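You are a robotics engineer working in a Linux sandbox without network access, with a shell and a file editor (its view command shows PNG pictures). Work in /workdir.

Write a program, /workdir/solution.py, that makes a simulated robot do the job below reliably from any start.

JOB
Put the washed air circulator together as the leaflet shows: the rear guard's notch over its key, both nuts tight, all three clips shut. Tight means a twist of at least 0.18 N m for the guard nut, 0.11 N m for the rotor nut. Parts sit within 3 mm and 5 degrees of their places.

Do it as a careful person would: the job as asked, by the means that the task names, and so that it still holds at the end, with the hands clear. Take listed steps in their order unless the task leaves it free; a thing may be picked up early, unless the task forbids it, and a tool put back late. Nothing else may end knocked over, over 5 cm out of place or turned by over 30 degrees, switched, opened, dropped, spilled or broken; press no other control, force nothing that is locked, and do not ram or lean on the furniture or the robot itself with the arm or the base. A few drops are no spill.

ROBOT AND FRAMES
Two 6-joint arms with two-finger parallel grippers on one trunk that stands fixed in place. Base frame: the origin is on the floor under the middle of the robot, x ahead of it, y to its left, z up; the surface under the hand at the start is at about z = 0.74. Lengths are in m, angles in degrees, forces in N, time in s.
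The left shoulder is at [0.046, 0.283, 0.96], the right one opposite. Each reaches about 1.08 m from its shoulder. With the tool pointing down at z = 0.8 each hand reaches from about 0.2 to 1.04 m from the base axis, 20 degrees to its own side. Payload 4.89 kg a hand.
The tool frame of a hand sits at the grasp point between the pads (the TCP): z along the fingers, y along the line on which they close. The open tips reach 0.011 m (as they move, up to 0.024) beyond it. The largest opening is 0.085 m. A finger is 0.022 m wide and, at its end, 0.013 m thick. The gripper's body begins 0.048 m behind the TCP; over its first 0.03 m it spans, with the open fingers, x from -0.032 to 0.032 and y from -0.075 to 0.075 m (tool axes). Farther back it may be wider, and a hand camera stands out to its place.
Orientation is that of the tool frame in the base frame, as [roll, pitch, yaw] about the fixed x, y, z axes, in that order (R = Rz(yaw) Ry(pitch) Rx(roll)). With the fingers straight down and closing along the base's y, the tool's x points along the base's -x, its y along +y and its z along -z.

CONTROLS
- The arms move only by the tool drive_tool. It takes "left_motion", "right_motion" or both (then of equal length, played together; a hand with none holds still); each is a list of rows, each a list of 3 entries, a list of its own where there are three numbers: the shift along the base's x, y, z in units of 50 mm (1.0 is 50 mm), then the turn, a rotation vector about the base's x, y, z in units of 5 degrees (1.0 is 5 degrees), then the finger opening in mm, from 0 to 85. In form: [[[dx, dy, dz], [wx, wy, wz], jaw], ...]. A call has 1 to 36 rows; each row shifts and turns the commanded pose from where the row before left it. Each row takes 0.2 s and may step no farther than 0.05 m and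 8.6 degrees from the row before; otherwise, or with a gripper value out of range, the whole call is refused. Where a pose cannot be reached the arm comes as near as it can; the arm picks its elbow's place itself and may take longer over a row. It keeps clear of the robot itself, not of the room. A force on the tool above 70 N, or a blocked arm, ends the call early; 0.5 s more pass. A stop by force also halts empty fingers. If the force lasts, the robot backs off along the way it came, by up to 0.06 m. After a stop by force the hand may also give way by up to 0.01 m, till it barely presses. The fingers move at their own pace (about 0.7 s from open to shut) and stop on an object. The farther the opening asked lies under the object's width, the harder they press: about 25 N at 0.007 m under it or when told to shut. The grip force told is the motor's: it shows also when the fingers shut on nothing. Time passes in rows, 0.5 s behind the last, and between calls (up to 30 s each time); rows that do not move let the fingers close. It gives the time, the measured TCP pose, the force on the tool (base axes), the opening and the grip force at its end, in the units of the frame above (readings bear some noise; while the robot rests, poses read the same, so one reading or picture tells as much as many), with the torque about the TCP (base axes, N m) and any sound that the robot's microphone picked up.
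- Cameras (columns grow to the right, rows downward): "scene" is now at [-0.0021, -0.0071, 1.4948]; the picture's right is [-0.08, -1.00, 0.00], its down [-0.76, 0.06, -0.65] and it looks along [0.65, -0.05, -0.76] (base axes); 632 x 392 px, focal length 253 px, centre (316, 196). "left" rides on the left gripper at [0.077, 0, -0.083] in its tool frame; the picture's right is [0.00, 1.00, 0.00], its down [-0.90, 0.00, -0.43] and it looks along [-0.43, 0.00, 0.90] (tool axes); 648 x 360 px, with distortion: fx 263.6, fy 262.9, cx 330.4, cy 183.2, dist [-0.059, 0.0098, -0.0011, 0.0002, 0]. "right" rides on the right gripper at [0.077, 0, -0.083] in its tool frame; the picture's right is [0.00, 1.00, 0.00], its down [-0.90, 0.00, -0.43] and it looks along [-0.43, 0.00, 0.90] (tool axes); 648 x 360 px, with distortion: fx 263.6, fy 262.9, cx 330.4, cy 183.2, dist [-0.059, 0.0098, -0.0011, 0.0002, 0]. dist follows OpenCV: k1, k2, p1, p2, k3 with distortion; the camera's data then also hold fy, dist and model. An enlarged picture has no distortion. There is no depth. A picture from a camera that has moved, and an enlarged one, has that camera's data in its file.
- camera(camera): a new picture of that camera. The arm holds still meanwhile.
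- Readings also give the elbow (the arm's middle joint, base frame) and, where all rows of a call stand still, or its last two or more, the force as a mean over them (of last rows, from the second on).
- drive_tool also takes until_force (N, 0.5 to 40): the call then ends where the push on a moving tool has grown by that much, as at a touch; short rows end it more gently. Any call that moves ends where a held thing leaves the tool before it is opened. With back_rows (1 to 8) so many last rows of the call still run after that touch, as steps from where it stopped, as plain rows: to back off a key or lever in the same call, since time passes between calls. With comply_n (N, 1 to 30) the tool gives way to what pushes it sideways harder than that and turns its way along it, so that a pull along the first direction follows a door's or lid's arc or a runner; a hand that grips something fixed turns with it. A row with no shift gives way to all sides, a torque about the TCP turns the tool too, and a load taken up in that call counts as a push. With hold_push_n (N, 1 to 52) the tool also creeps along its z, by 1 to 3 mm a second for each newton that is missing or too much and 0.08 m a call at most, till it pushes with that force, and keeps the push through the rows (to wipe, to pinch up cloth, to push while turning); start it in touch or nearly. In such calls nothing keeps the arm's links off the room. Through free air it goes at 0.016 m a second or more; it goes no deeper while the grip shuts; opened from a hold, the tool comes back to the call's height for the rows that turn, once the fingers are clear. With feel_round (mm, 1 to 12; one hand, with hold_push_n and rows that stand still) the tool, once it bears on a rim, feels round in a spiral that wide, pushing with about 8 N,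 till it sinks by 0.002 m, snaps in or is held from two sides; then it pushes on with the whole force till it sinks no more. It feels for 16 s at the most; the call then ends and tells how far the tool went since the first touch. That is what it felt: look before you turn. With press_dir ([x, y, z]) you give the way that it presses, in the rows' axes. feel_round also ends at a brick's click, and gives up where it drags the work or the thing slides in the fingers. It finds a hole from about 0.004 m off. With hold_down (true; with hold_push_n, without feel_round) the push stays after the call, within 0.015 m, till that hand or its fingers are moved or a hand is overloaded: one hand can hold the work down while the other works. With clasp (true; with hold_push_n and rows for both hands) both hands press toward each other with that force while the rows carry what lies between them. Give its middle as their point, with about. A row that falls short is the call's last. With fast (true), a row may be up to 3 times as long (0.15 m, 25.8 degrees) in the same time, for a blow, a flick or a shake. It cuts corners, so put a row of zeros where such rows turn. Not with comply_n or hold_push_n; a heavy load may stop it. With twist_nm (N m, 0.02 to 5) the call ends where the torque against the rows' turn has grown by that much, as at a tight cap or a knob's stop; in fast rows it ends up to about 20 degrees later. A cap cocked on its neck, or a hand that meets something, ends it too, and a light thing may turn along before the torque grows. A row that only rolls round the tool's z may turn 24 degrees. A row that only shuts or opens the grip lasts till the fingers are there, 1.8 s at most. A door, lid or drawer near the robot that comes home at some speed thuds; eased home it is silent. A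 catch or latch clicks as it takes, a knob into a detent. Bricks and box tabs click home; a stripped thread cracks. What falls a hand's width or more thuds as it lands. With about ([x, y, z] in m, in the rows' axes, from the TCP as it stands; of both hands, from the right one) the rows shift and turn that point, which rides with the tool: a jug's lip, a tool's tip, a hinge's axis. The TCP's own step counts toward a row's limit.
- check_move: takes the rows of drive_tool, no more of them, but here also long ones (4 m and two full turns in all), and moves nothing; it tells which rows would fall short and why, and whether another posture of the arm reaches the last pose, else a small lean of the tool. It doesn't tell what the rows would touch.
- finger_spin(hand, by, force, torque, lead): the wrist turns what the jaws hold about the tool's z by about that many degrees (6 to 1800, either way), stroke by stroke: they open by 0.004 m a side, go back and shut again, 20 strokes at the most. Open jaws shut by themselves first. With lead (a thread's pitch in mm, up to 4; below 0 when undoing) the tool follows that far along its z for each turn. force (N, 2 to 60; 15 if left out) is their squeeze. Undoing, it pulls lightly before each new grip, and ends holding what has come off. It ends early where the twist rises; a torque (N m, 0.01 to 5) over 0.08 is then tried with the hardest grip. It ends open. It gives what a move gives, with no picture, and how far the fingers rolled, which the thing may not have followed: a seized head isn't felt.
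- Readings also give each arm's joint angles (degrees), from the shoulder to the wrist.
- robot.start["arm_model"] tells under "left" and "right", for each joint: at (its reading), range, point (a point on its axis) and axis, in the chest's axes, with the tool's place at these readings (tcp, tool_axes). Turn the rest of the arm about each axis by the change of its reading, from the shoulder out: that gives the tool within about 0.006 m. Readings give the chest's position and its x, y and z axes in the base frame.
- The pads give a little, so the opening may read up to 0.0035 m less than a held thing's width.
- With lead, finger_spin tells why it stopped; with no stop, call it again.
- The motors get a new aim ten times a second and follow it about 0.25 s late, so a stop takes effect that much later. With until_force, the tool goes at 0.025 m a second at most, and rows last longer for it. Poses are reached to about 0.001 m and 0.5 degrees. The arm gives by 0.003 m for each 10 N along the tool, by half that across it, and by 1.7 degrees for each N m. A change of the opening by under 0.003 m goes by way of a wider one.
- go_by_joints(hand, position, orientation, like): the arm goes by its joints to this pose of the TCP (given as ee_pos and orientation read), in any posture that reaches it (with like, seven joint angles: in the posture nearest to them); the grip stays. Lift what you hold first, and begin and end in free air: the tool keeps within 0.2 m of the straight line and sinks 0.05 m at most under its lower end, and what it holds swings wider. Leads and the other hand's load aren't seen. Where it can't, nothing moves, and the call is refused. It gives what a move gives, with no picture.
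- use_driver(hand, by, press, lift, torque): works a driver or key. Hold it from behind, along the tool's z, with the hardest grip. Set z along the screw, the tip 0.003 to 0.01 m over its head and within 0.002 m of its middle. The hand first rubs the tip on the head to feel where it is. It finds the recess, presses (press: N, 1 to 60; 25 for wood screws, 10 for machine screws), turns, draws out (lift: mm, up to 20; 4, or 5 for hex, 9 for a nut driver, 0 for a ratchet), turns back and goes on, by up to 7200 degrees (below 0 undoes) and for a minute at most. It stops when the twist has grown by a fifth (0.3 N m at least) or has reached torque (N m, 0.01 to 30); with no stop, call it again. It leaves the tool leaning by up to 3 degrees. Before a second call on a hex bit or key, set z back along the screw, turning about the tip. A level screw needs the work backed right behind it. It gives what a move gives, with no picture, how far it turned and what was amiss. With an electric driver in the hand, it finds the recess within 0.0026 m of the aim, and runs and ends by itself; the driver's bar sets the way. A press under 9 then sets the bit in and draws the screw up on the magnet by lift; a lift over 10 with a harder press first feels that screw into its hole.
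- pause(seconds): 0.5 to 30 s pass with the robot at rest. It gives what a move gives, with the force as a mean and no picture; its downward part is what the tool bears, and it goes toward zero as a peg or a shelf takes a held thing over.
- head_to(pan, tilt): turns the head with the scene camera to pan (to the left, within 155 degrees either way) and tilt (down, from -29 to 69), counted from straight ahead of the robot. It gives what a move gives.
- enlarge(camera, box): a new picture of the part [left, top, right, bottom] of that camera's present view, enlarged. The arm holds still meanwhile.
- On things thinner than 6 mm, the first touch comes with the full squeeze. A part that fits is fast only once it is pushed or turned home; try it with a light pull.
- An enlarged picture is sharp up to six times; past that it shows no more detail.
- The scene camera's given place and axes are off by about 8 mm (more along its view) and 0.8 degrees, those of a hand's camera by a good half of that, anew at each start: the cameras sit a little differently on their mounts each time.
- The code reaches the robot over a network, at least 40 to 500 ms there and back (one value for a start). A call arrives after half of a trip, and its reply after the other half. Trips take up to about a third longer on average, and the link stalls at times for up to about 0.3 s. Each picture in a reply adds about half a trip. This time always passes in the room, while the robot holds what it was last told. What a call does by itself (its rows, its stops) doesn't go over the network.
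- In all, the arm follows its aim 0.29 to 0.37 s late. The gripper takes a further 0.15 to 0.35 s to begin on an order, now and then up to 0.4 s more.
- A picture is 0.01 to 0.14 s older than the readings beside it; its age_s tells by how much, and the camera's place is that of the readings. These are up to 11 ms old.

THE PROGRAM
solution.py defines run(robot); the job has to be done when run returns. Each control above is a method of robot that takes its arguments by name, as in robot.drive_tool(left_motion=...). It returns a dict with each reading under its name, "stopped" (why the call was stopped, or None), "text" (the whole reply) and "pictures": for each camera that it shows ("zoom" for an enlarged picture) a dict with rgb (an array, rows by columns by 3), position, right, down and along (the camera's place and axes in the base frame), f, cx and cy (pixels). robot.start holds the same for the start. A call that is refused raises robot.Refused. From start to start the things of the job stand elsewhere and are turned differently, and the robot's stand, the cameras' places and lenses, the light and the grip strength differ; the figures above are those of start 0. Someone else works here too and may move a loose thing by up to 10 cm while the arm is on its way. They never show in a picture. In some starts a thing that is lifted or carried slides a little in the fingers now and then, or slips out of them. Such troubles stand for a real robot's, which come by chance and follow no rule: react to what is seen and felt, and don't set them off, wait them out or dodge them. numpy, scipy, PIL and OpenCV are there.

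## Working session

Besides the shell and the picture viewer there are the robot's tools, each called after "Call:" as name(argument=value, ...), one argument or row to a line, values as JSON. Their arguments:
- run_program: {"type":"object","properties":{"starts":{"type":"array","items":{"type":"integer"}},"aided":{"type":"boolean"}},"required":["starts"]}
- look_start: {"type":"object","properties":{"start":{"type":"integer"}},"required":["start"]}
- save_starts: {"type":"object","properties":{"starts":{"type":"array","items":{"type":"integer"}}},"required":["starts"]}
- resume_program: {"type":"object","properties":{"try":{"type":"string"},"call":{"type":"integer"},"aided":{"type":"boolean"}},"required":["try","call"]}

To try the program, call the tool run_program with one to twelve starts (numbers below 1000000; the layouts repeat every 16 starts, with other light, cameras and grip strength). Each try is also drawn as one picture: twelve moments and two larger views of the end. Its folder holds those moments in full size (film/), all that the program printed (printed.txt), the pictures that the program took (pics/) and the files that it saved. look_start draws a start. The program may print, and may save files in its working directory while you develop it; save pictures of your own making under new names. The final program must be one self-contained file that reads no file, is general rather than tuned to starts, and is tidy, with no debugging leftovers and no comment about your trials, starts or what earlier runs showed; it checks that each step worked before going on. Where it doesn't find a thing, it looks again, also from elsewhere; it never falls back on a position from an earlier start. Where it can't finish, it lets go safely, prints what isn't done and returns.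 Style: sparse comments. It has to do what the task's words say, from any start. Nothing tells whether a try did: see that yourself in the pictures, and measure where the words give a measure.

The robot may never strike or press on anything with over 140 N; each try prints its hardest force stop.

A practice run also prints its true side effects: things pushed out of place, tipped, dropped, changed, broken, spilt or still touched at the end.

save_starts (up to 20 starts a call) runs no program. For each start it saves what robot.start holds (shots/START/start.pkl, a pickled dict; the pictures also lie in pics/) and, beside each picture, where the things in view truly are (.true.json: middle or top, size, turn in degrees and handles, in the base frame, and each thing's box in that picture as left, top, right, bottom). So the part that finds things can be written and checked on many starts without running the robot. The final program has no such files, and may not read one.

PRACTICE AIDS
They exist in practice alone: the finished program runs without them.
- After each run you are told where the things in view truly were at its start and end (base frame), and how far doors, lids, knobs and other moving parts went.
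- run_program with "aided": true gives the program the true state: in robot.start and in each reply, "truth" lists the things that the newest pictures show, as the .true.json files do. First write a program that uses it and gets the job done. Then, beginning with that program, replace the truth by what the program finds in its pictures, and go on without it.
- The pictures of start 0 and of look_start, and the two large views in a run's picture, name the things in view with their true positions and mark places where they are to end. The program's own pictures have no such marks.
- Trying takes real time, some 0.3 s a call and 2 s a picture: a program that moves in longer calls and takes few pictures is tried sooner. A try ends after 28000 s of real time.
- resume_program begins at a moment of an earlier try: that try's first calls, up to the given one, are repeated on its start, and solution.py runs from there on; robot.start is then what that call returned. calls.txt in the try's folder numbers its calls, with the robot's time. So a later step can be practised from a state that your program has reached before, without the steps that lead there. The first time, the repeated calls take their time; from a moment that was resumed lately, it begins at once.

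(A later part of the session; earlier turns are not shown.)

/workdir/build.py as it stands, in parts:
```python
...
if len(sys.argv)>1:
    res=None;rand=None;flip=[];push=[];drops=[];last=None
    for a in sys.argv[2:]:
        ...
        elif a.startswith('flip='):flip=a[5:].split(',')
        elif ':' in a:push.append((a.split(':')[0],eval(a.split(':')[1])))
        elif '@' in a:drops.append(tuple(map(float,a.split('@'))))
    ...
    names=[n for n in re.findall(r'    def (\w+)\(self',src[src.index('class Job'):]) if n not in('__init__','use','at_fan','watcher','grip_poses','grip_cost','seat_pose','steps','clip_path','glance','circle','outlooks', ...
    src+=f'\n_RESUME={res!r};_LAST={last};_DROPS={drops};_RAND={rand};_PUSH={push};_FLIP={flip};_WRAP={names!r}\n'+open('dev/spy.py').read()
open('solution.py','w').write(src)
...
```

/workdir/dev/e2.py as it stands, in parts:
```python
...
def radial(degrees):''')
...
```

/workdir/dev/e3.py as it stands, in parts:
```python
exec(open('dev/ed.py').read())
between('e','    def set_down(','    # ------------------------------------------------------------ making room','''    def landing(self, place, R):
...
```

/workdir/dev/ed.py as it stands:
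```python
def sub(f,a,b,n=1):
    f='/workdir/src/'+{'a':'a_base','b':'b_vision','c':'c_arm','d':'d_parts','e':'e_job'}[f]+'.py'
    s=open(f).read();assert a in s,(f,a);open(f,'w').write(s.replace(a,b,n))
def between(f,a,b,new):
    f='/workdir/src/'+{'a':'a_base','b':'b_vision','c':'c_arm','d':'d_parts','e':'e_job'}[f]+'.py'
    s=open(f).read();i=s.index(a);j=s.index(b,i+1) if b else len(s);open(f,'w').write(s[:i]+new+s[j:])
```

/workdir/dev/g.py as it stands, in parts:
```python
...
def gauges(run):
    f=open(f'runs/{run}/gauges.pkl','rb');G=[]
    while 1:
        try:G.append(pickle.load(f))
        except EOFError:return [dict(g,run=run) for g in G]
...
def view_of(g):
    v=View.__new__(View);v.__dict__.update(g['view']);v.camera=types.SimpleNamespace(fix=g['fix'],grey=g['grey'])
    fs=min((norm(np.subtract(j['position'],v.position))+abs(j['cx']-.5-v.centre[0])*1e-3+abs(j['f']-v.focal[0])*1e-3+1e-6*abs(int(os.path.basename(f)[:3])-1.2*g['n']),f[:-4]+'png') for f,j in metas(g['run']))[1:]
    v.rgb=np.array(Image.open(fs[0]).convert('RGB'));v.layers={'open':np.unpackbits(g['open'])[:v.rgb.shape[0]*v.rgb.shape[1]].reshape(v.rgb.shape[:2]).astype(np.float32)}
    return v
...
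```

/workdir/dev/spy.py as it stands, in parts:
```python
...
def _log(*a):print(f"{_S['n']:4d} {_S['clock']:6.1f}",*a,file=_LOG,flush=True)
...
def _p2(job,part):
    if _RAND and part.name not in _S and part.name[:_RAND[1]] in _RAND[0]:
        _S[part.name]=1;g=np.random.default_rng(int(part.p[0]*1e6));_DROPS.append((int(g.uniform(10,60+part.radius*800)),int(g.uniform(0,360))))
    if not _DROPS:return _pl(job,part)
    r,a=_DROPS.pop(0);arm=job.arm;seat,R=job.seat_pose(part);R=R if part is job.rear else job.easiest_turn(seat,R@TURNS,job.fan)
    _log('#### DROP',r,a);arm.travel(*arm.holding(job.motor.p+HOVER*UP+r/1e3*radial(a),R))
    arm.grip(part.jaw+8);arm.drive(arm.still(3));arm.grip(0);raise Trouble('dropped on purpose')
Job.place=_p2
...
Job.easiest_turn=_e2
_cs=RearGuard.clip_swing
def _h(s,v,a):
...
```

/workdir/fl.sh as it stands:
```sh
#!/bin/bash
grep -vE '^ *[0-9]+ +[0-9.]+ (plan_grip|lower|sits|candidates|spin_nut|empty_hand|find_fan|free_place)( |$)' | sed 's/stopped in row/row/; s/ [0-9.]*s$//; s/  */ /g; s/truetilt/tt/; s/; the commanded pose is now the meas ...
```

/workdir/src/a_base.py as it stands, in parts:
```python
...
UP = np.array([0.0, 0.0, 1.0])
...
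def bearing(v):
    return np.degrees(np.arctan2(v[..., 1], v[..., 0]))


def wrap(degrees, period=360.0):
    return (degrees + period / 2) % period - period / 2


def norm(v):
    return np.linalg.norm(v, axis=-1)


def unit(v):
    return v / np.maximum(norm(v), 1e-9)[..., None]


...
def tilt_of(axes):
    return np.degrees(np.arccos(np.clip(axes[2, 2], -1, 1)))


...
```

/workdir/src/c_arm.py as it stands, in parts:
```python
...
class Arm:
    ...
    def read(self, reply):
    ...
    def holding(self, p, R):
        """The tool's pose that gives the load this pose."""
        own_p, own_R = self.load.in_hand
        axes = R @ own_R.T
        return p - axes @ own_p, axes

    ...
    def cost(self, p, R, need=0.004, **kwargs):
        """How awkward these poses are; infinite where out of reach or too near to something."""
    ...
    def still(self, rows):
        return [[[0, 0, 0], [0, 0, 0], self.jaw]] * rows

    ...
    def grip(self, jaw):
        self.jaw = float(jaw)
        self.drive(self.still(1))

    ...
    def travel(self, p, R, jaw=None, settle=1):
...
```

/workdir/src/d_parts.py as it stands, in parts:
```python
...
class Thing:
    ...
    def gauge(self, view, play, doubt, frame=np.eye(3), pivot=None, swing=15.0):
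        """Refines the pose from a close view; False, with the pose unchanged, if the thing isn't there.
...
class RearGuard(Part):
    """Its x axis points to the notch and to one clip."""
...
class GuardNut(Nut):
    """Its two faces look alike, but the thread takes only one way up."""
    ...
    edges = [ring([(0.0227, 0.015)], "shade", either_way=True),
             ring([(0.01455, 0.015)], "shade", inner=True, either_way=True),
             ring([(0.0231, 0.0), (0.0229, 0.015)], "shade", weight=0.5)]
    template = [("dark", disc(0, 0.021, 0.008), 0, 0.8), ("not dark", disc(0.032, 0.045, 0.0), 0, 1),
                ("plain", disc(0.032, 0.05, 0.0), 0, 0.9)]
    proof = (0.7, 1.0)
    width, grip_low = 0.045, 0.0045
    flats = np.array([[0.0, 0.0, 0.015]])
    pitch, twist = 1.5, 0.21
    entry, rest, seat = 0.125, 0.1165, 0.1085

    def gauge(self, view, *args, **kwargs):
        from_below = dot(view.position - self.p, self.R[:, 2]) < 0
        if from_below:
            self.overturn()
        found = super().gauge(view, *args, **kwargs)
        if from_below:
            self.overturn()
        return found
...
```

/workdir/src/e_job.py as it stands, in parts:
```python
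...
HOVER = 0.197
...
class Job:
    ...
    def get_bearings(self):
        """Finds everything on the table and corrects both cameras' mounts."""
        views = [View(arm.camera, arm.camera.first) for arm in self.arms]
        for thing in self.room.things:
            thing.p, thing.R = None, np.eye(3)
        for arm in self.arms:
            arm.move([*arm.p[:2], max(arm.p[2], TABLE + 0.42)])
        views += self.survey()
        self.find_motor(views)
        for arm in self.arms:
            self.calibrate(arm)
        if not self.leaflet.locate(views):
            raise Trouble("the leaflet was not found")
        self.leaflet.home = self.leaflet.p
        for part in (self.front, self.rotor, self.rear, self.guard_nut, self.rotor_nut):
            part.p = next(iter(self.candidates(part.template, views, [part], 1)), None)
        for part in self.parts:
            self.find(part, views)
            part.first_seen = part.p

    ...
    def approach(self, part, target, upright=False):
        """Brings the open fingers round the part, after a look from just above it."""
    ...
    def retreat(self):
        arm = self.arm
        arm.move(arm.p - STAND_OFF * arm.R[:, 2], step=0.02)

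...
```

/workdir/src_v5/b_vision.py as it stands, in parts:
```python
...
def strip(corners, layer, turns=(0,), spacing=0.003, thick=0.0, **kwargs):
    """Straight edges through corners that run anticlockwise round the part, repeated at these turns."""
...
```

```bash
cd /workdir; awk '/FLIP/{f=1} f' runs/059_start163/log.txt | ./fl.sh 200 | grep -vE "gauge rear|-> sits|=====" | head -60; echo;  awk '/FLIP/{f=1} f' runs/059_start160/log.txt | ./fl.sh 150 | grep -vE "gauge rear|-> sits|=====|survey|plan " | head -120
```

```text
 80 219.6 #### FLIP guard nut
 80 219.6 find guard nut
 82 223.1 gauge guard nut ok [86 94 90] p [996.3 230.1 0. ] moved [-0.1 0.4 0. ] tilt 0.0 | err [-1.7 0.1 -0.5] tt 0
 82 223.1 set_upright guard nut
 82 223.1 bring_near guard nut
 82 223.1 survey
 95 247.9 -> plan left lean 0 cost 4
 95 247.9 -> place [680. 320. 740.]
 95 247.9 -> plan left lean 50 cost 53
 95 247.9 -> plan left lean 44 cost 63
 95 247.9 -> plan left lean 35 cost 43
 95 247.9 -> plan left lean 60 cost 35
 95 247.9 -> plan left lean 180 cost inf
 95 247.9 -> plan left lean 60 cost 36
 95 247.9 -> plan left lean 35 cost 39
 95 247.9 -> plan left lean 60 cost 38
 95 247.9 -> plan left lean 40 cost 55
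 95 247.9 -> plan left lean 41 cost 50
 95 247.9 -> plan left lean 30 cost 35
 95 247.9 -> plan left lean 56 cost 45
 95 247.9 -> plan left lean 30 cost 36
 95 247.9 -> plan left lean 90 cost inf
 95 247.9 -> plan left lean 30 cost 38
 95 247.9 -> plan left lean 55 cost 47
 95 247.9 -> plan left lean 35 cost 39
 95 247.9 -> plan left lean 35 cost 39
 98 281.7 gauge guard nut ok [93 93 79] p [996.8 230.1 0. ] moved [ 0.5 -0. 0. ] tilt 0.0 | err [-1.2 0.1 -0.5] tt 0
 101 290.0 grip 0 gap 44.7
 103 292.2 gauge guard nut HELD ok [58 62 36] p [998.4 229.6 34.1] moved [ 2.4 -0. 2.8] tilt 16.5 | err [3.5 2.4 2.3] tt 0
 103 292.2 set_down
 105 298.5 gauge guard nut HELD ok [56 73 25] p [682.4 317.3 49.8] moved [ 2.3 -2.1 -4.7] tilt 83.9 | err [ 6.2 -2.4 -5.4] tt 76
 107 301.3 gauge guard nut HELD ok [72 81 20] p [687.4 311.8 54.9] moved [ 7.8 -7.7 0.9] tilt 95.4 | err [14.1 -9.9 -3.8] tt 70
 109 304.6 gauge guard nut HELD ok [67 79 10] p [680.5 319.2 43.5] moved [ 0.4 -0.3 -10. ] tilt 90.2 | err [ 14.2 -10.5 -15.6] tt 75
 110 308.6 !! TROUBLE no table was felt under the guard nut
 110 308.6 -> plan left lean 55 cost 46
 110 308.6 -> plan left lean 55 cost 46
 113 323.3 gauge guard nut HELD FAIL [0 0 0] p [616.3 375.1 33.2] moved [0. 0. 0.] tilt 73.0 | err [-50.6 31. 13.4] tt 90
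 113 323.3 !! TROUBLE the guard nut is not where it was
 113 323.3 recover guard nut
 114 326.6 set_down
 114 326.6 Traceback (most recent call last):
 File "solution.py", line 2057, in run
 try:_run(r)
 ~~~~^^^
 File "solution.py", line 1898, in run
 job.persist(*steps[0][1:])
 ~~~~~~~~~~~^^^^^^^^^^^^^^^
 File "solution.py", line 1999, in _ps
 _persist(job,step,part)
 ~~~~~~~~^^^^^^^^^^^^^^^
 File "solution.py", line 1863, in persist
 self.recover(part)
 ~~~~~~~~~~~~^^^^^^
 File "solution.py", line 1957, in g
 r=f(self,*a,**k)
 File "solution.py", line 1846, in recover
 self.empty_hand()
 ~~~~~~~~~~~~~~~^^
 File "solution.py", line 1957, in g
 r=f(self,*a,**k)

 73 177.5 #### FLIP guard nut
 73 177.5 find guard nut
 75 182.3 gauge guard nut ok [90 91 70] p [806.1 95.2 0. ] moved [-0.7 0.8 -0. ] tilt 0.0 | err [-0.9 -0.8 -0.5] tt 0
 75 182.3 set_upright guard nut
 75 182.3 bring_near guard nut
 88 206.5 -> place [560. -40. 740.]
 91 246.3 gauge guard nut ok [93 93 91] p [806.9 94.7 0. ] moved [ 0.8 -0.5 -0. ] tilt 0.0 | err [-0.1 -1.3 -0.5] tt 0
 94 253.6 grip 0 gap 45.5
 96 255.6 gauge guard nut HELD ok [ 92 100 80] p [807.8 96. 29.4] moved [ 1.9 1. -0.5] tilt 0.1 | err [ 1.8 -0. -0.1] tt 0
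 96 255.6 set_down
 99 265.8 gauge guard nut HELD ok [90 91 96] p [558.5 -56.9 53.2] moved [-0.6 -2. -0.3] tilt 89.7 | err [ 0.5 -2.4 -1.7] tt 90
 100 270.0 > {'until_force': 3} row 12 FORCE's line, as far along as the tool got {} z 0.7699 gap 0.0455 F [-0.8, -1.0, 1.2]
 102 273.5 find guard nut
 104 277.7 gauge guard nut ok [80 80 91] p [558.5 -38.8 23.5] moved [-1.5 1.2 -0. ] tilt 90.0 | err [-0.5 -1.3 1.5] tt 90
 104 277.7 bring_near guard nut
 117 298.3 -> place [520. 0. 740.]
 118 308.6 route 3
 120 317.6 gauge guard nut ok [88 63 73] p [558.1 -36.4 23.5] moved [-0.4 2.4 0. ] tilt 90.0 | err [-0.9 1.1 1.5] tt 90
 123 325.1 grip 0 gap 45.9
 125 327.1 gauge guard nut HELD ok [88 88 96] p [557.4 -35. 50. ] moved [-0.2 1.3 -3.6] tilt 88.5 | err [-0.6 1.5 -2.8] tt 90
 125 327.1 set_down
 127 335.7 gauge guard nut HELD ok [ 45 100 48] p [519.9 0. 30.2] moved [0.1 0.1 0.5] tilt 1.8 | err [ 2.1 1.1 -1.3] tt 179
 128 339.8 > {'until_force': 3} row 12 FORCE's line, as far along as the tool got {} z 0.7684 gap 0.0459 F [0.1, -0.1, 0.0]
 130 343.2 find guard nut
 132 345.6 gauge guard nut ok [97 38 65] p [517.3 -1.1 0. ] moved [-2.7 -1.1 0. ] tilt 0.0 
 134 351.5 gauge guard nut ok [91 37 66] p [517.4 -1.3 0. ] moved [ 0.1 -0.2 0. ] tilt 0.0 
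 137 358.9 grip 0 gap 46.1
 139 360.9 gauge guard nut HELD ok [84 63 92] p [518.7 -1.9 29.3] moved [ 1.1 -0.6 -1. ] tilt 1.9 | err [ 0.5 -1. -1.2] tt 180
 143 370.1 gauge guard nut HELD ok [84 63 94] p [ 733.9 -174. 198.1] moved [-0.1 -0.4 0.5] tilt 0.5 | err [ 0. -1.1 -0.4] tt 178
 146 376.6 gauge guard nut HELD ok [80 65 70] p [ 731.5 -175. 135.2] moved [-2.1 -0.5 1.9] tilt 1.9 | err [-2.3 -0.9 0.7] tt 178
 148 381.6 -> lower True
 151 385.1 gauge guard nut ok [88 76 66] p [ 733.4 -175.8 112.6] moved [-0.6 -1. -2.4] tilt 0.3 | err [-2.5 -1.8 4.1] tt 180
 151 385.1 bring_near guard nut
 164 406.4 -> place [560. -40. 740.]
 167 418.6 gauge guard nut ok [76 79 70] p [ 733.1 -175.9 112.9] moved [-0.4 -0.1 0.2] tilt 0.3 | err [-2.9 -1.9 4.4] tt 180
 170 426.0 grip 0 gap 46.1
 172 430.4 gauge guard nut HELD ok [83 58 80] p [ 735.7 -177.1 193.8] moved [ 2.4 0.5 -3.8] tilt 0.8 | err [-0.4 -1.1 0.3] tt 180
 172 430.4 set_down
 174 436.9 gauge guard nut HELD ok [79 72 84] p [560.4 -41. 30. ] moved [-0.3 0.1 0.3] tilt 0.2 | err [-0.6 -1. 0.5] tt 179
 175 440.9 > {'until_force': 3} row 12 FORCE's line, as far along as the tool got {} z 0.7707 gap 0.0461 F [0.1, 0.0, -0.3]
 177 444.7 find guard nut
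 179 447.1 gauge guard nut ok [95 34 69] p [561.2 -40.3 0. ] moved [ 1.2 -0.3 0. ] tilt 0.0 
 179 447.1 set_upright guard nut
 179 447.1 bring_near guard nut
 192 467.6 -> place [480. -40. 740.]
 195 505.0 gauge guard nut ok [94 94 86] p [561.3 -40.7 0. ] moved [ 0.1 -0.4 0. ] tilt 0.0 
 198 512.5 grip 0 gap 46.1
 200 514.5 gauge guard nut HELD ok [ 42 100 43] p [563.2 -37.9 27.5] moved [ 2.4 2.2 -1.3] tilt 0.7 | err [ 2.3 0.2 -1. ] tt 180
 200 514.5 set_down
 201 518.2 > {} row 11 (right hand): the held thing left the tool {} z 0.8391 gap 0.0 F [-0.1, -0.3, 0.6]
 201 518.2 !! TROUBLE the right arm was stopped: row 11 (right hand): the held thing left the tool
 201 518.2 recover guard nut
 206 527.0 -> find_fan True
 206 527.0 find guard nut
 208 532.2 gauge guard nut FAIL [11 9 11] p [549.5 -37.7 0. ] moved [0. 0. 0.] tilt 0.0 | err [ -1.5 -49.7 0.5] tt 180
 210 535.1 gauge guard nut FAIL [6 6 4] p [549.5 -37.7 0. ] moved [0. 0. 0.] tilt 0.0 | err [ -1.5 -49.7 0.5] tt 180
 212 538.3 -> [549.3 13.3 0. ] [569.6 206.6 0. ] [ 660.8 -141.2 0. ]
 214 541.8 gauge guard nut ok [93 36 66] p [551.1 11.3 0. ] moved [ 1.8 -2. 0. ] tilt 0.0 | err [ 0.1 -0.7 0.5] tt 180
 216 547.8 gauge guard nut ok [87 41 70] p [551. 11.6 0. ] moved [-0.1 0.3 0. ] tilt 0.0 | err [ 0. -0.4 0.5] tt 180
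 219 555.3 grip 0 gap 45.6
 221 557.3 gauge guard nut HELD ok [88 66 92] p [551.4 11.2 29.9] moved [ 0.7 -0.3 -0.7] tilt 1.7 | err [-0.8 -0.9 -0.6] tt 180
 225 566.1 gauge guard nut HELD ok [88 62 94] p [ 733.8 -174.6 198.4] moved [-0.5 -0.2 0.3] tilt 0.2 | err [-0.2 -0.6 -0.1] tt 179
 228 572.4 gauge guard nut HELD ok [72 76 70] p [ 734.7 -174.9 133.6] moved [ 0.5 -0.4 0.7] tilt 0.6 | err [-0.4 -0.9 0.1] tt 179
 230 576.7 > {'until_force': 3} row 6 FORCE's line, as far along as the tool got {} z 0.8901 gap 0.0456 F [1.1, 0.8, -0.2]
 231 583.1 > {'hold_push_n': 6, 'feel_round': 3, 'press_dir': [0, 0, -1]} row 3 (right hand): it sank and bears again, or is held from two sides {'the
 232 584.6 -> lower True
 235 588.0 gauge guard nut ok [81 77 56] p [ 733.6 -175.3 111.7] moved [-2. -0.9 -2.6] tilt 0.1 | err [-1.4 -1.3 3.2] tt 180
 235 588.0 bring_near guard nut
 248 608.9 -> place [560. -40. 740.]
 251 620.4 gauge guard nut ok [76 79 70] p [ 733.6 -175.3 111.9] moved [ 0. -0. 0.2] tilt 0.1 | err [-1.4 -1.3 3.4] tt 180
 254 627.7 grip 0 gap 45.8
 256 632.0 gauge guard nut HELD ok [86 58 92] p [ 736.5 -175.7 193.6] moved [ 1.5 0.1 -3.5] tilt 1.2 | err [-0.6 -0.8 -0.9] tt 180
 256 632.0 set_down
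 258 638.3 gauge guard nut HELD ok [90 68 96] p [559.4 -40. 30.8] moved [-0.2 -0. 0. ] tilt 0.2 | err [-0.6 -1. -0.7] tt 179
 259 642.3 > {'until_force': 3} row 12 FORCE's line, as far along as the tool got {} z 0.7681 gap 0.0458 F [0.0, 0.2, 1.1]
 261 645.8 find guard nut
 263 648.1 gauge guard nut ok [95 33 72] p [560.4 -39.5 0. ] moved [0.4 0.5 0. ] tilt 0.0 | err [-0.6 -0.5 0.5] tt 180
 263 648.1 set_upright guard nut
 263 648.1 bring_near guard nut
 276 668.6 -> place [480. -40. 740.]
 279 706.0 gauge guard nut ok [90 97 83] p [560.5 -39.7 0. ] moved [ 0.1 -0.2 0. ] tilt 0.0 | err [-0.5 -0.7 0.5] tt 180
 282 713.3 grip 0 gap 44.8
 284 715.3 gauge guard nut HELD ok [ 45 100 45] p [563. -39.5 27.4] moved [ 2.8 0.5 -1.3] tilt 0.7 | err [ 2.1 0.6 -1.1] tt 180
 284 715.3 set_down
 286 722.6 gauge guard nut HELD ok [92 87 98] p [480.5 -24.5 52.1] moved [-0.1 0.7 -0.2] tilt 88.1 | err [-0.4 2. -1.7] tt 90
 287 726.8 > {'until_force': 3} row 12 FORCE's line, as far along as the tool got {} z 0.7689 gap 0.0448 F [-0.3, 0.5, 1.1]
 289 730.2 find guard nut
 291 734.5 gauge guard nut ok [84 91 93] p [478.1 -42.9 23.5] moved [-1.9 -2.9 -0. ] tilt 90.0 | err [-0.9 -0.4 0.5] tt 90
 291 734.5 bring_near guard nut
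 304 754.8 -> place [560. -40. 740.]
 307 770.3 gauge guard nut ok [86 86 91] p [478.9 -44.7 23.5] moved [ 0.8 -1.8 -0. ] tilt 90.0 | err [-0.1 -2.2 0.5] tt 90
 310 777.7 grip 0 gap 46.0
 312 779.7 gauge guard nut HELD ok [85 95 94] p [481. -45.7 51.5] moved [ 1.3 -0.7 -1.8] tilt 89.4 | err [ 0. -2.2 -1.4] tt 90
 312 779.7 set_down
 313 785.0 > {} row 20 (left hand): the held thing left the tool {} z 0.7998 gap 0.0001 F [0.1, 0.7, 0.4]
 313 785.0 !! TROUBLE the left arm was stopped: row 20 (left hand): the held thing left the tool
 313 785.0 recover guard nut
 319 798.7 -> find_fan True
 319 798.7 find guard nut
 321 803.5 gauge guard nut FAIL [9 0 1] p [528.4 -46.2 0. ] moved [0. 0. 0.] tilt 0.0 | err [16.4 49.8 -0.5] tt 0
 323 806.4 gauge guard nut FAIL [9 0 2] p [528.4 -46.2 0. ] moved [0. 0. 0.] tilt 0.0 | err [16.4 49.8 -0.5] tt 0
 325 809.7 -> [509.2 -96. 0. ] [571.3 202.7 0. ] [ 661.9 -138.2 0. ]
 327 813.2 gauge guard nut ok [ 87 100 68] p [511. -96.5 0. ] moved [ 1.8 -0.5 0. ] tilt 0.0 | err [-1. -0.5 -0.5] tt 0
 329 818.7 gauge guard nut ok [ 88 100 72] p [511.1 -96.4 0. ] moved [0.1 0. 0. ] tilt 0.0 | err [-0.9 -0.4 -0.5] tt 0
 332 826.1 grip 0 gap 45.4
 334 828.1 gauge guard nut HELD ok [90 98 82] p [512.6 -97.4 29.6] moved [ 1.7 -1. -1.3] tilt 1.8 | err [ 0.3 -0.5 -0.9] tt 0
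 338 837.3 gauge guard nut HELD ok [ 89 100 74] p [ 732.8 -174.1 201.4] moved [-2. -0.1 4.2] tilt 2.4 | err [-1.9 -1. 0.9] tt 2
 341 843.9 gauge guard nut HELD ok [82 93 69] p [ 734.5 -174.4 132.8] moved [ 0.3 -0.2 0.5] tilt 0.4 | err [-1.6 -1.4 1.3] tt 1
 343 848.5 > {'until_force': 3} row 8 FORCE's line, as far along as the tool got {} z 0.8813 gap 0.0444 F [0.5, -1.0, -0.9]
 343 848.5 -> lower True
 346 851.9 gauge guard nut ok [77 91 51] p [ 735.1 -174.3 116.6] moved [ 0.8 0.4 -1. ] tilt 0.1 | err [-0.9 -1.3 0.1] tt 0
 349 856.0 gauge guard nut ok [79 88 52] p [ 735. -174.3 116.5] moved [ 0.6 0.2 -0. ] tilt 0.0 | err [-1. -1.3 0. ] tt 0
 352 930.6 > finger_spin {'hand': 'right', 'by': 900, 'lead': 1.5, 'torque': 0.21} None {'fingers rolled': 900.0, 'strokes': 7} z 0.8824 gap 0.0665 F 
 355 934.3 gauge guard nut ok [81 88 47] p [ 735.3 -174.2 112.8] moved [ 0.3 0.2 -3.7] tilt 0.0 | err [-0.7 -1.2 -0.7] tt 0
 355 934.3 -> spin_nut False
 357 937.4 gauge guard nut ok [83 87 50] p [ 735.2 -174. 113.2] moved [-0.1 0.1 0.4] tilt 0.0 | err [-0.8 -1. -0.3] tt 0
 360 1011.5 > finger_spin {'hand': 'right', 'by': 900, 'lead': 1.5, 'torque': 0.21} None {'fingers rolled': 900.0, 'strokes': 7} z 0.8777 gap 0.0665 F
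 363 1015.2 gauge guard nut ok [90 90 59] p [ 735.2 -174.2 110.2] moved [-0. -0.2 -3. ] tilt 0.0 | err [-0.8 -1.2 -0.3] tt 0
 363 1015.2 -> spin_nut False
 365 1018.5 gauge guard nut ok [90 91 61] p [ 735.2 -174.1 110.1] moved [-0. 0.1 -0.1] tilt 0.0 | err [-0.8 -1.1 -0.4] tt 0
```

```bash
cd /workdir; for d in runs/036_* runs/044_* runs/057_* runs/058_* runs/059_*; do echo "$d $(stat -c '%y' $d/solution.py | cut -c12-19) $(stat -c '%y' $d/pics/000_left.png | cut -c12-19) $(stat -c '%y' $d/calls.txt | cut -c12-19) $(stat -c '%y' $d/film.png | cut -c12-19) $(tail -1 $d/calls.txt)"; done; nproc; uptime; df -h /workdir | tail -1
```

```text
runs/036_start80 12:35:44  00:00:00 00:00:00 241 855.1 s drive_tool
runs/036_start81 12:35:42  00:00:00 00:00:00 277 883.7 s drive_tool
runs/036_start82 12:35:18  00:00:00 00:00:00 258 879.6 s drive_tool
runs/036_start83 12:35:42  00:00:00 00:00:00 297 969.9 s drive_tool
runs/036_start84 12:35:17  00:00:00 00:00:00 358 1087.4 s drive_tool
runs/036_start85 12:35:44  00:00:00 00:00:00 282 935.0 s drive_tool
runs/036_start86 12:35:18  00:00:00 00:00:00 434 1221.7 s drive_tool
runs/036_start87 12:35:18  00:00:00 00:00:00 296 974.0 s drive_tool
runs/044_start112 15:26:25  00:00:00 00:00:00 263 843.5 s drive_tool
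runs/044_start113 15:26:27  00:00:00 00:00:00 245 880.5 s drive_tool
runs/044_start114 15:26:26  00:00:00 00:00:00 241 825.9 s drive_tool
runs/044_start115 15:26:25  00:00:00 00:00:00 268 982.2 s drive_tool
runs/044_start116 15:26:02  00:00:00 00:00:00 295 945.1 s drive_tool
runs/044_start117 15:26:02  00:00:00 00:00:00 434 1254.0 s drive_tool
runs/044_start118 15:26:02  00:00:00 00:00:00 457 1364.3 s drive_tool
runs/044_start119 15:26:02  00:00:00 00:00:00 241 955.6 s drive_tool
runs/057_start129 20:46:52 00:00:00 00:00:00 00:00:00 453 1317.2 s drive_tool
runs/057_start130 20:46:50 00:00:00 00:00:00 00:00:00 321 823.6 s drive_tool
runs/057_start135 20:46:54 00:00:00 00:00:00 00:00:00 306 764.9 s drive_tool
runs/057_start137 20:46:53 00:00:00 00:00:00 00:00:00 232 553.0 s drive_tool
runs/058_start144 21:35:08 00:00:00 00:00:00 00:00:00 321 882.9 s drive_tool
runs/058_start147 21:35:07 00:00:00 00:00:00 00:00:00 292 986.0 s drive_tool
runs/059_start160 22:03:29 00:00:00 00:00:00 00:00:00 372 1073.5 s drive_tool
runs/059_start163 22:03:27 00:00:00 00:00:00 00:00:00 114 326.6 s drive_tool
2
 22:39:40 up  6:07,  0 users,  load average: 0.00, 0.02, 0.07
/dev/vda        252G  3.0G   79G   4% /stat: cannot statx 'runs/036_start80/pics/000_left.png': No such file or directory
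stat: cannot statx 'runs/036_start81/pics/000_left.png': No such file or directory
stat: cannot statx 'runs/036_start82/pics/000_left.png': No such file or directory
stat: cannot statx 'runs/036_start83/pics/000_left.png': No such file or directory
stat: cannot statx 'runs/036_start84/pics/000_left.png': No such file or directory
stat: cannot statx 'runs/036_start85/pics/000_left.png': No such file or directory
stat: cannot statx 'runs/036_start86/pics/000_left.png': No such file or directory
stat: cannot statx 'runs/036_start87/pics/000_left.png': No such file or directory
stat: cannot statx 'runs/044_start112/pics/000_left.png': No such file or directory
stat: cannot statx 'runs/044_start113/pics/000_left.png': No such file or directory
stat: cannot statx 'runs/044_start114/pics/000_left.png': No such file or directory
stat: cannot statx 'runs/044_start115/pics/000_left.png': No such file or directory
stat: cannot statx 'runs/044_start116/pics/000_left.png': No such file or directory
stat: cannot statx 'runs/044_start117/pics/000_left.png': No such file or directory
stat: cannot statx 'runs/044_start118/pics/000_left.png': No such file or directory
stat: cannot statx 'runs/044_start119/pics/000_left.png': No such file or directory
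```

```bash
cd /workdir; grep -H "HELD ok" runs/0[2-5]*/log.txt | python3 -c "
import sys,re,collections
C=collections.Counter();N=collections.Counter()
for l in sys.stdin:
    m=re.search(r'gauge (.*) HELD.* tilt ([0-9.]+) .*truetilt (\d+)',l)
    if not m:continue
    n,a,b=m[1],float(m[2]),float(m[3]);a=min(a,180-a);b=min(b,180-b);N[n]+=1
    if abs(a-b)>4.5:C[n]+=1;print(re.sub(' +',' ',l.strip())[5:190])
print(C,N)"
```

```text
027_start52/log.txt: 156 549.6 gauge rotor nut HELD ok [87] p [769.7 204.6 198. ] moved [-0.2 -1.2 1.5] tilt 0.1 | err [ 1.7 -4.4 -3.5] truetilt 6 0.1s
043_start92/log.txt: 331 1031.2 gauge front guard HELD ok [17 86] p [719.5 169. 202.2] moved [12.2 -9.7 -2.6] tilt 14.2 | err [ 3.4 -7.5 -4.2] truetilt 4 0.4s
058_start147/log.txt: 99 219.7 gauge guard nut HELD ok [94 97 84] p [1002.8 226.3 29. ] moved [ 3. -2.7 -1. ] tilt 13.4 | err [ 1.3 -2. -1.7] truetilt 0 0.4s
059_start163/log.txt: 103 292.2 gauge guard nut HELD ok [58 62 36] p [998.4 229.6 34.1] moved [ 2.4 -0. 2.8] tilt 16.5 | err [3.5 2.4 2.3] truetilt 0 0.4s
059_start163/log.txt: 105 298.5 gauge guard nut HELD ok [56 73 25] p [682.4 317.3 49.8] moved [ 2.3 -2.1 -4.7] tilt 83.9 | err [ 6.2 -2.4 -5.4] truetilt 76 0.4s
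059_start163/log.txt: 107 301.3 gauge guard nut HELD ok [72 81 20] p [687.4 311.8 54.9] moved [ 7.8 -7.7 0.9] tilt 95.4 | err [14.1 -9.9 -3.8] truetilt 70 0.9s
059_start163/log.txt: 109 304.6 gauge guard nut HELD ok [67 79 10] p [680.5 319.2 43.5] moved [ 0.4 -0.3 -10. ] tilt 90.2 | err [ 14.2 -10.5 -15.6] truetilt 75 0.4s
Counter({'guard nut': 5, 'rotor nut': 1, 'front guard': 1}) Counter({'rear guard': 277, 'guard nut': 207, 'front guard': 161, 'rotor nut': 158, 'rotor': 126})
```

```bash
cd /workdir; python3 dev/g.py 059_start163:98,103,105,107,109 058_start147:99
```

```text
(no output)
```

View /workdir/pics/m.png

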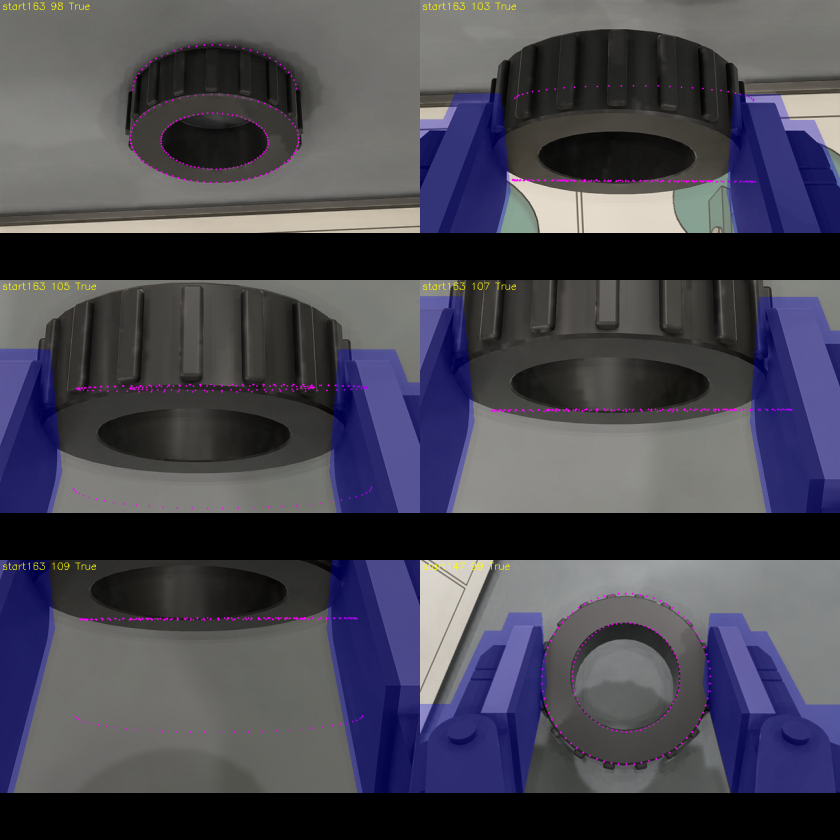

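```bash
cd /workdir; for n in "guard nut" "rotor nut" "rotor" "front guard" "rear guard"; do echo -n "$n: "; grep -h "gauge $n HELD" runs/0[2-4]*/log.txt | grep -o "truetilt [0-9]*" | awk '{print $2}' | sort -n | uniq -c | awk '{printf "%s:%s ",$2,$1}'; echo; done; for d in runs/0*; do n=$(ls $d/pics 2>/dev/null | wc -l); [ $n -gt 0 ] && echo -n "${d:5}:$n "; done
```

```text
guard nut: 0:98 1:50 2:7 5:1 
rotor nut: 0:109 1:8 2:1 6:1 86:1 90:1 179:24 180:36 
rotor: 0:104 1:17 4:2 8:1 
front guard: 0:115 1:37 2:4 3:2 4:1 7:1 86:1 
rear guard: 0:136 1:62 2:23 3:11 4:4 5:3 7:1 9:2 16:1 
021_start6:2 045_start118:22 046_start118:50 047_start118:72 048_start118:482 049_start118:72 050_start118:188 051_start118:18 052_start118:94 053_start119:6 054_start118:100 055_start118:24 056_start129:68 056_start130:68 056_start131:68 056_start135:116 056_start137:114 056_start139:546 057_start129:400 057_start130:250 057_start135:232 057_start137:178 058_start144:260 058_start147:206 059_start160:264 059_start163:90 
```

```bash
cd /workdir; cat > dev/t4.py <<'E'
import sys;sys.argv=sys.argv[:1]
exec(open('dev/g.py').read())
for run in sorted(os.path.basename(d) for d in glob.glob('runs/05[6-9]_*')):
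  if not os.path.exists(f'runs/{run}/gauges.pkl'):continue
  for g in gauges(run):
    if g['name']!='guard nut' or not g['held'] or 'guard nut' not in g['T']:continue
    if run=='059_start163' and g['n']>103:continue
    v=view_of(g);T=g['T']['guard nut'];out=[]
    for play,d in ((.25,.05),(.07,.05),(0,.05),(0,.01)):
        t=GuardNut();t.p,t.R=g['p0'],g['R0'];a=list(g['a']);a[0]=(.006,0,.01,0,play,0);a[1]=a[1].copy();a[1][4]=d
        ok=t.gauge(v,*a,**g['k']);tl=tilt_of(t.R);out.append(f"{int(ok)} {abs(min(tl,180-tl)-min(T['tilt'],180-T['tilt'])):4.1f} {norm(t.p+t.R[:,2]*.0075-T['centre'])*1e3:4.1f}")
    ang=np.degrees(np.arccos(unit(v.position-g['p0'])@g['R0'][:,2]))
    print(run[4:],g['n'],f'{ang:3.0f}',T['tilt'],' | '.join(out))
E
python3 dev/t4.py
```

```text
start139 110  31 0 1  0.2  1.7 | 1  0.2  1.7 | 1  0.2  1.7 | 1  0.0  1.7
start130 209  44 0 1  1.2  1.8 | 1  1.2  1.8 | 1  0.5  1.0 | 1  0.1  0.8
start130 290  39 156 1  2.7  3.6 | 1  1.7  2.2 | 1  1.1  1.5 | 1  0.8  1.9
start130 292  35 177 1  1.7  1.7 | 1  1.7  1.7 | 1  1.7  1.7 | 1  2.9  2.8
start130 306  34 180 1  2.2  2.5 | 1  2.2  2.5 | 1  1.2  1.4 | 1  0.2  1.1
start130 310  33 178 1  1.7  2.0 | 1  1.7  2.0 | 1  1.7  2.0 | 1  1.8  2.4
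start130 313  33 178 1  1.3  1.2 | 1  1.3  1.2 | 1  1.3  1.2 | 1  1.5  1.3
start135 184  31 0 1  0.1  1.5 | 1  0.1  1.5 | 1  0.1  1.5 | 1  0.1  1.4
start135 269  35 179 1  0.1  1.2 | 1  0.1  1.2 | 1  0.1  1.2 | 1  0.3  1.2
start135 271  34 179 1  0.7  1.0 | 1  0.7  1.0 | 1  0.7  1.0 | 1  0.8  0.8
start135 276  33 180 1  1.3  1.5 | 1  1.3  1.5 | 1  1.3  1.5 | 1  0.2  0.5
start135 290  30 180 1  0.6  1.1 | 1  0.6  1.1 | 1  0.6  1.1 | 1  0.1  0.9
start135 295  31 180 1  1.4  1.6 | 1  1.4  1.6 | 1  1.4  1.6 | 1  0.2  2.4
start135 298  29 179 1  0.5  2.4 | 1  0.5  2.4 | 1  0.8  1.5 | 1  0.8  1.4
start137 115  35 0 1  1.0  1.0 | 1  1.0  1.0 | 1  0.1  0.9 | 1  0.1  0.9
start137 201  76 90 1  0.6  3.1 | 1  0.6  3.1 | 1  0.6  3.1 | 1  0.6  2.9
start137 217  35 180 1  2.3  2.1 | 1  2.3  2.1 | 1  1.3  1.3 | 1  0.2  1.0
start137 221  33 178 1  1.6  1.9 | 1  1.6  1.9 | 1  1.6  1.9 | 1  1.9  2.3
start137 224  35 179 1  0.9  1.2 | 1  0.9  1.2 | 1  0.9  1.2 | 1  0.8  1.2
start144 96  66 0 1  0.1  1.8 | 1  0.1  1.8 | 1  0.1  1.8 | 1  0.1  1.8
start144 99  67 90 1  0.3  1.8 | 1  0.3  1.8 | 1  0.3  1.8 | 1  0.2  1.6
start147 99  10 0 1 13.4  3.0 | 1  3.3  1.5 | 1  0.2  1.2 | 1  0.1  1.2
start147 102   1 93 1  3.2  3.9 | 1  3.0  4.1 | 1  3.0  4.1 | 1  2.9  4.1
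start147 131  34 0 1  0.2  1.1 | 1  0.2  1.1 | 1  0.2  1.1 | 1  0.0  1.0
start147 135  34 0 1  0.2  0.8 | 1  0.2  0.8 | 1  0.2  0.8 | 1  0.2  0.8
start147 138  34 0 1  0.5  1.3 | 1  0.5  1.3 | 1  0.5  1.3 | 1  0.1  1.6
start160 96  66 0 1  0.1  1.8 | 1  0.1  1.8 | 1  0.1  1.8 | 1  0.0  1.7
start160 99  67 90 1  0.3  3.0 | 1  0.3  3.0 | 1  0.3  3.0 | 1  0.1  2.7
start160 125  61 90 1  1.5  3.2 | 1  1.5  3.2 | 1  0.9  2.4 | 1  0.3  1.7
start160 127  60 179 1  0.8  2.7 | 1  0.8  2.7 | 1  0.8  2.7 | 1  0.9  2.7
start160 139  35 180 1  1.9  1.7 | 1  1.9  1.7 | 1  0.6  1.7 | 1  0.1  2.0
start160 143  33 178 1  1.5  1.1 | 1  1.5  1.1 | 1  1.5  1.1 | 1  1.8  1.2
start160 146  33 178 1  0.1  2.5 | 1  0.1  2.5 | 1  1.9  1.5 | 1  1.9  1.5
start160 172  35 180 1  0.8  1.2 | 1  0.8  1.2 | 1  0.8  1.2 | 1  0.5  2.0
start160 174  34 179 1  0.8  1.3 | 1  0.8  1.3 | 1  0.8  1.3 | 1  0.7  1.4
start160 200  61 180 1  0.7  2.5 | 1  0.7  2.5 | 1  0.7  2.5 | 1  0.0  2.5
start160 221  35 180 1  1.7  1.4 | 1  1.7  1.4 | 1  0.4  2.3 | 1  0.1  2.7
start160 225  33 179 1  0.8  0.7 | 1  0.8  0.7 | 1  0.8  0.7 | 1  0.6  0.9
start160 228  33 179 1  0.4  1.0 | 1  0.4  1.0 | 1  0.4  1.0 | 1  0.9  1.4
start160 256  36 180 1  1.2  1.4 | 1  1.2  1.4 | 1  1.2  1.4 | 1  0.2  1.6
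start160 258  34 179 1  0.8  1.4 | 1  0.8  1.4 | 1  0.8  1.4 | 1  0.9  1.4
start160 284  61 180 1  0.7  2.5 | 1  0.7  2.5 | 1  0.7  2.5 | 1  0.3  1.2
start160 286  62 90 1  1.9  2.7 | 1  1.9  2.7 | 1  1.6  2.2 | 1  0.2  1.3
start160 312  62 90 1  0.6  2.7 | 1  0.6  2.7 | 1  0.6  2.7 | 1  0.2  2.3
start160 334  35 0 1  1.8  1.1 | 1  0.8  0.8 | 1  0.1  1.4 | 1  0.0  1.3
start160 338  34 2 1  0.4  2.3 | 1  0.4  2.3 | 1  0.5  1.5 | 1  1.7  1.2
start160 341  36 1 1  0.6  2.5 | 1  0.6  2.5 | 1  0.6  2.5 | 1  0.8  2.7
start163 103  66 0 1 16.5  4.8 | 1  0.6  1.7 | 1  0.6  1.7 | 1  0.3  1.1
```

```bash
cd /workdir; cat > dev/e4.py <<'E'
exec(open('dev/ed.py').read())
sub('d','''    pitch, twist = 1.5, 0.21
''','''    pitch, twist = 1.5, 0.21
    hold_play = (0.006, 0, 0.01, 0, 0, 0)
''')
sub('e','part.first_seen = part.p','part.home = part.first_seen = part.p')
s=open('/workdir/dev/spy.py').read()
s=s.replace("int(g.uniform(10,60+part.radius*800))","int(g.uniform(10,220))")
s=s.replace("_cs=RearGuard.clip_swing","""_ti2=Job.tighten
def _t2(job,nut):
    _ti2(job,nut)
    if not _TQ:return
    arm=job.approach(nut,(nut.p,nut.R),upright=True);arm.grip(0);out=[]
    for k in range(9):
        rows=[[[0,0,0],[0,0,-.14*(k>0)],0.]]+arm.still(1)
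        v=[arm.read(job.robot.drive_tool(**{arm.name+'_motion':r}))[arm.name+'_ft_torque'][2] for r in (rows,arm.still(1),arm.still(1))]
        out.append(round(float(np.mean(v)),3))
    _log('#### TORQUE',nut.name,out);arm.aim=arm.p,arm.R;arm.grip(nut.jaw);job.retreat()
Job.tighten=_t2
_cs=RearGuard.clip_swing""")
s=s.replace("""    _log('#### DROP',r,a);arm.travel(*arm.holding(job.motor.p+HOVER*UP+r/1e3*radial(a),R))
""","""    for a in range(int(a),int(a)+360,40):
        pose=arm.holding(job.motor.p+HOVER*UP+r/1e3*radial(a),R)
        if np.isfinite(arm.cost(pose[0][None],pose[1][None],.02)[0]) and (r<120 or abs(wrap(a-bearing(part.home-job.motor.p)))<70):break
    _log('#### DROP',r,a);arm.travel(*pose)
""")
open('/workdir/dev/spy.py','w').write(s)
s=open('/workdir/build.py').read()
s=s.replace("flip=[];","flip=[];tq=0;").replace("        elif ':' in a:","        elif a=='tq':tq=1\n        elif ':' in a:").replace("_PUSH={push};","_PUSH={push};_TQ={tq};")
open('/workdir/build.py','w').write(s)
E
python3 dev/e4.py; python3 build.py spy tq rand=rotor,rotor_nut,front_guard
```

```text
(no output)
```

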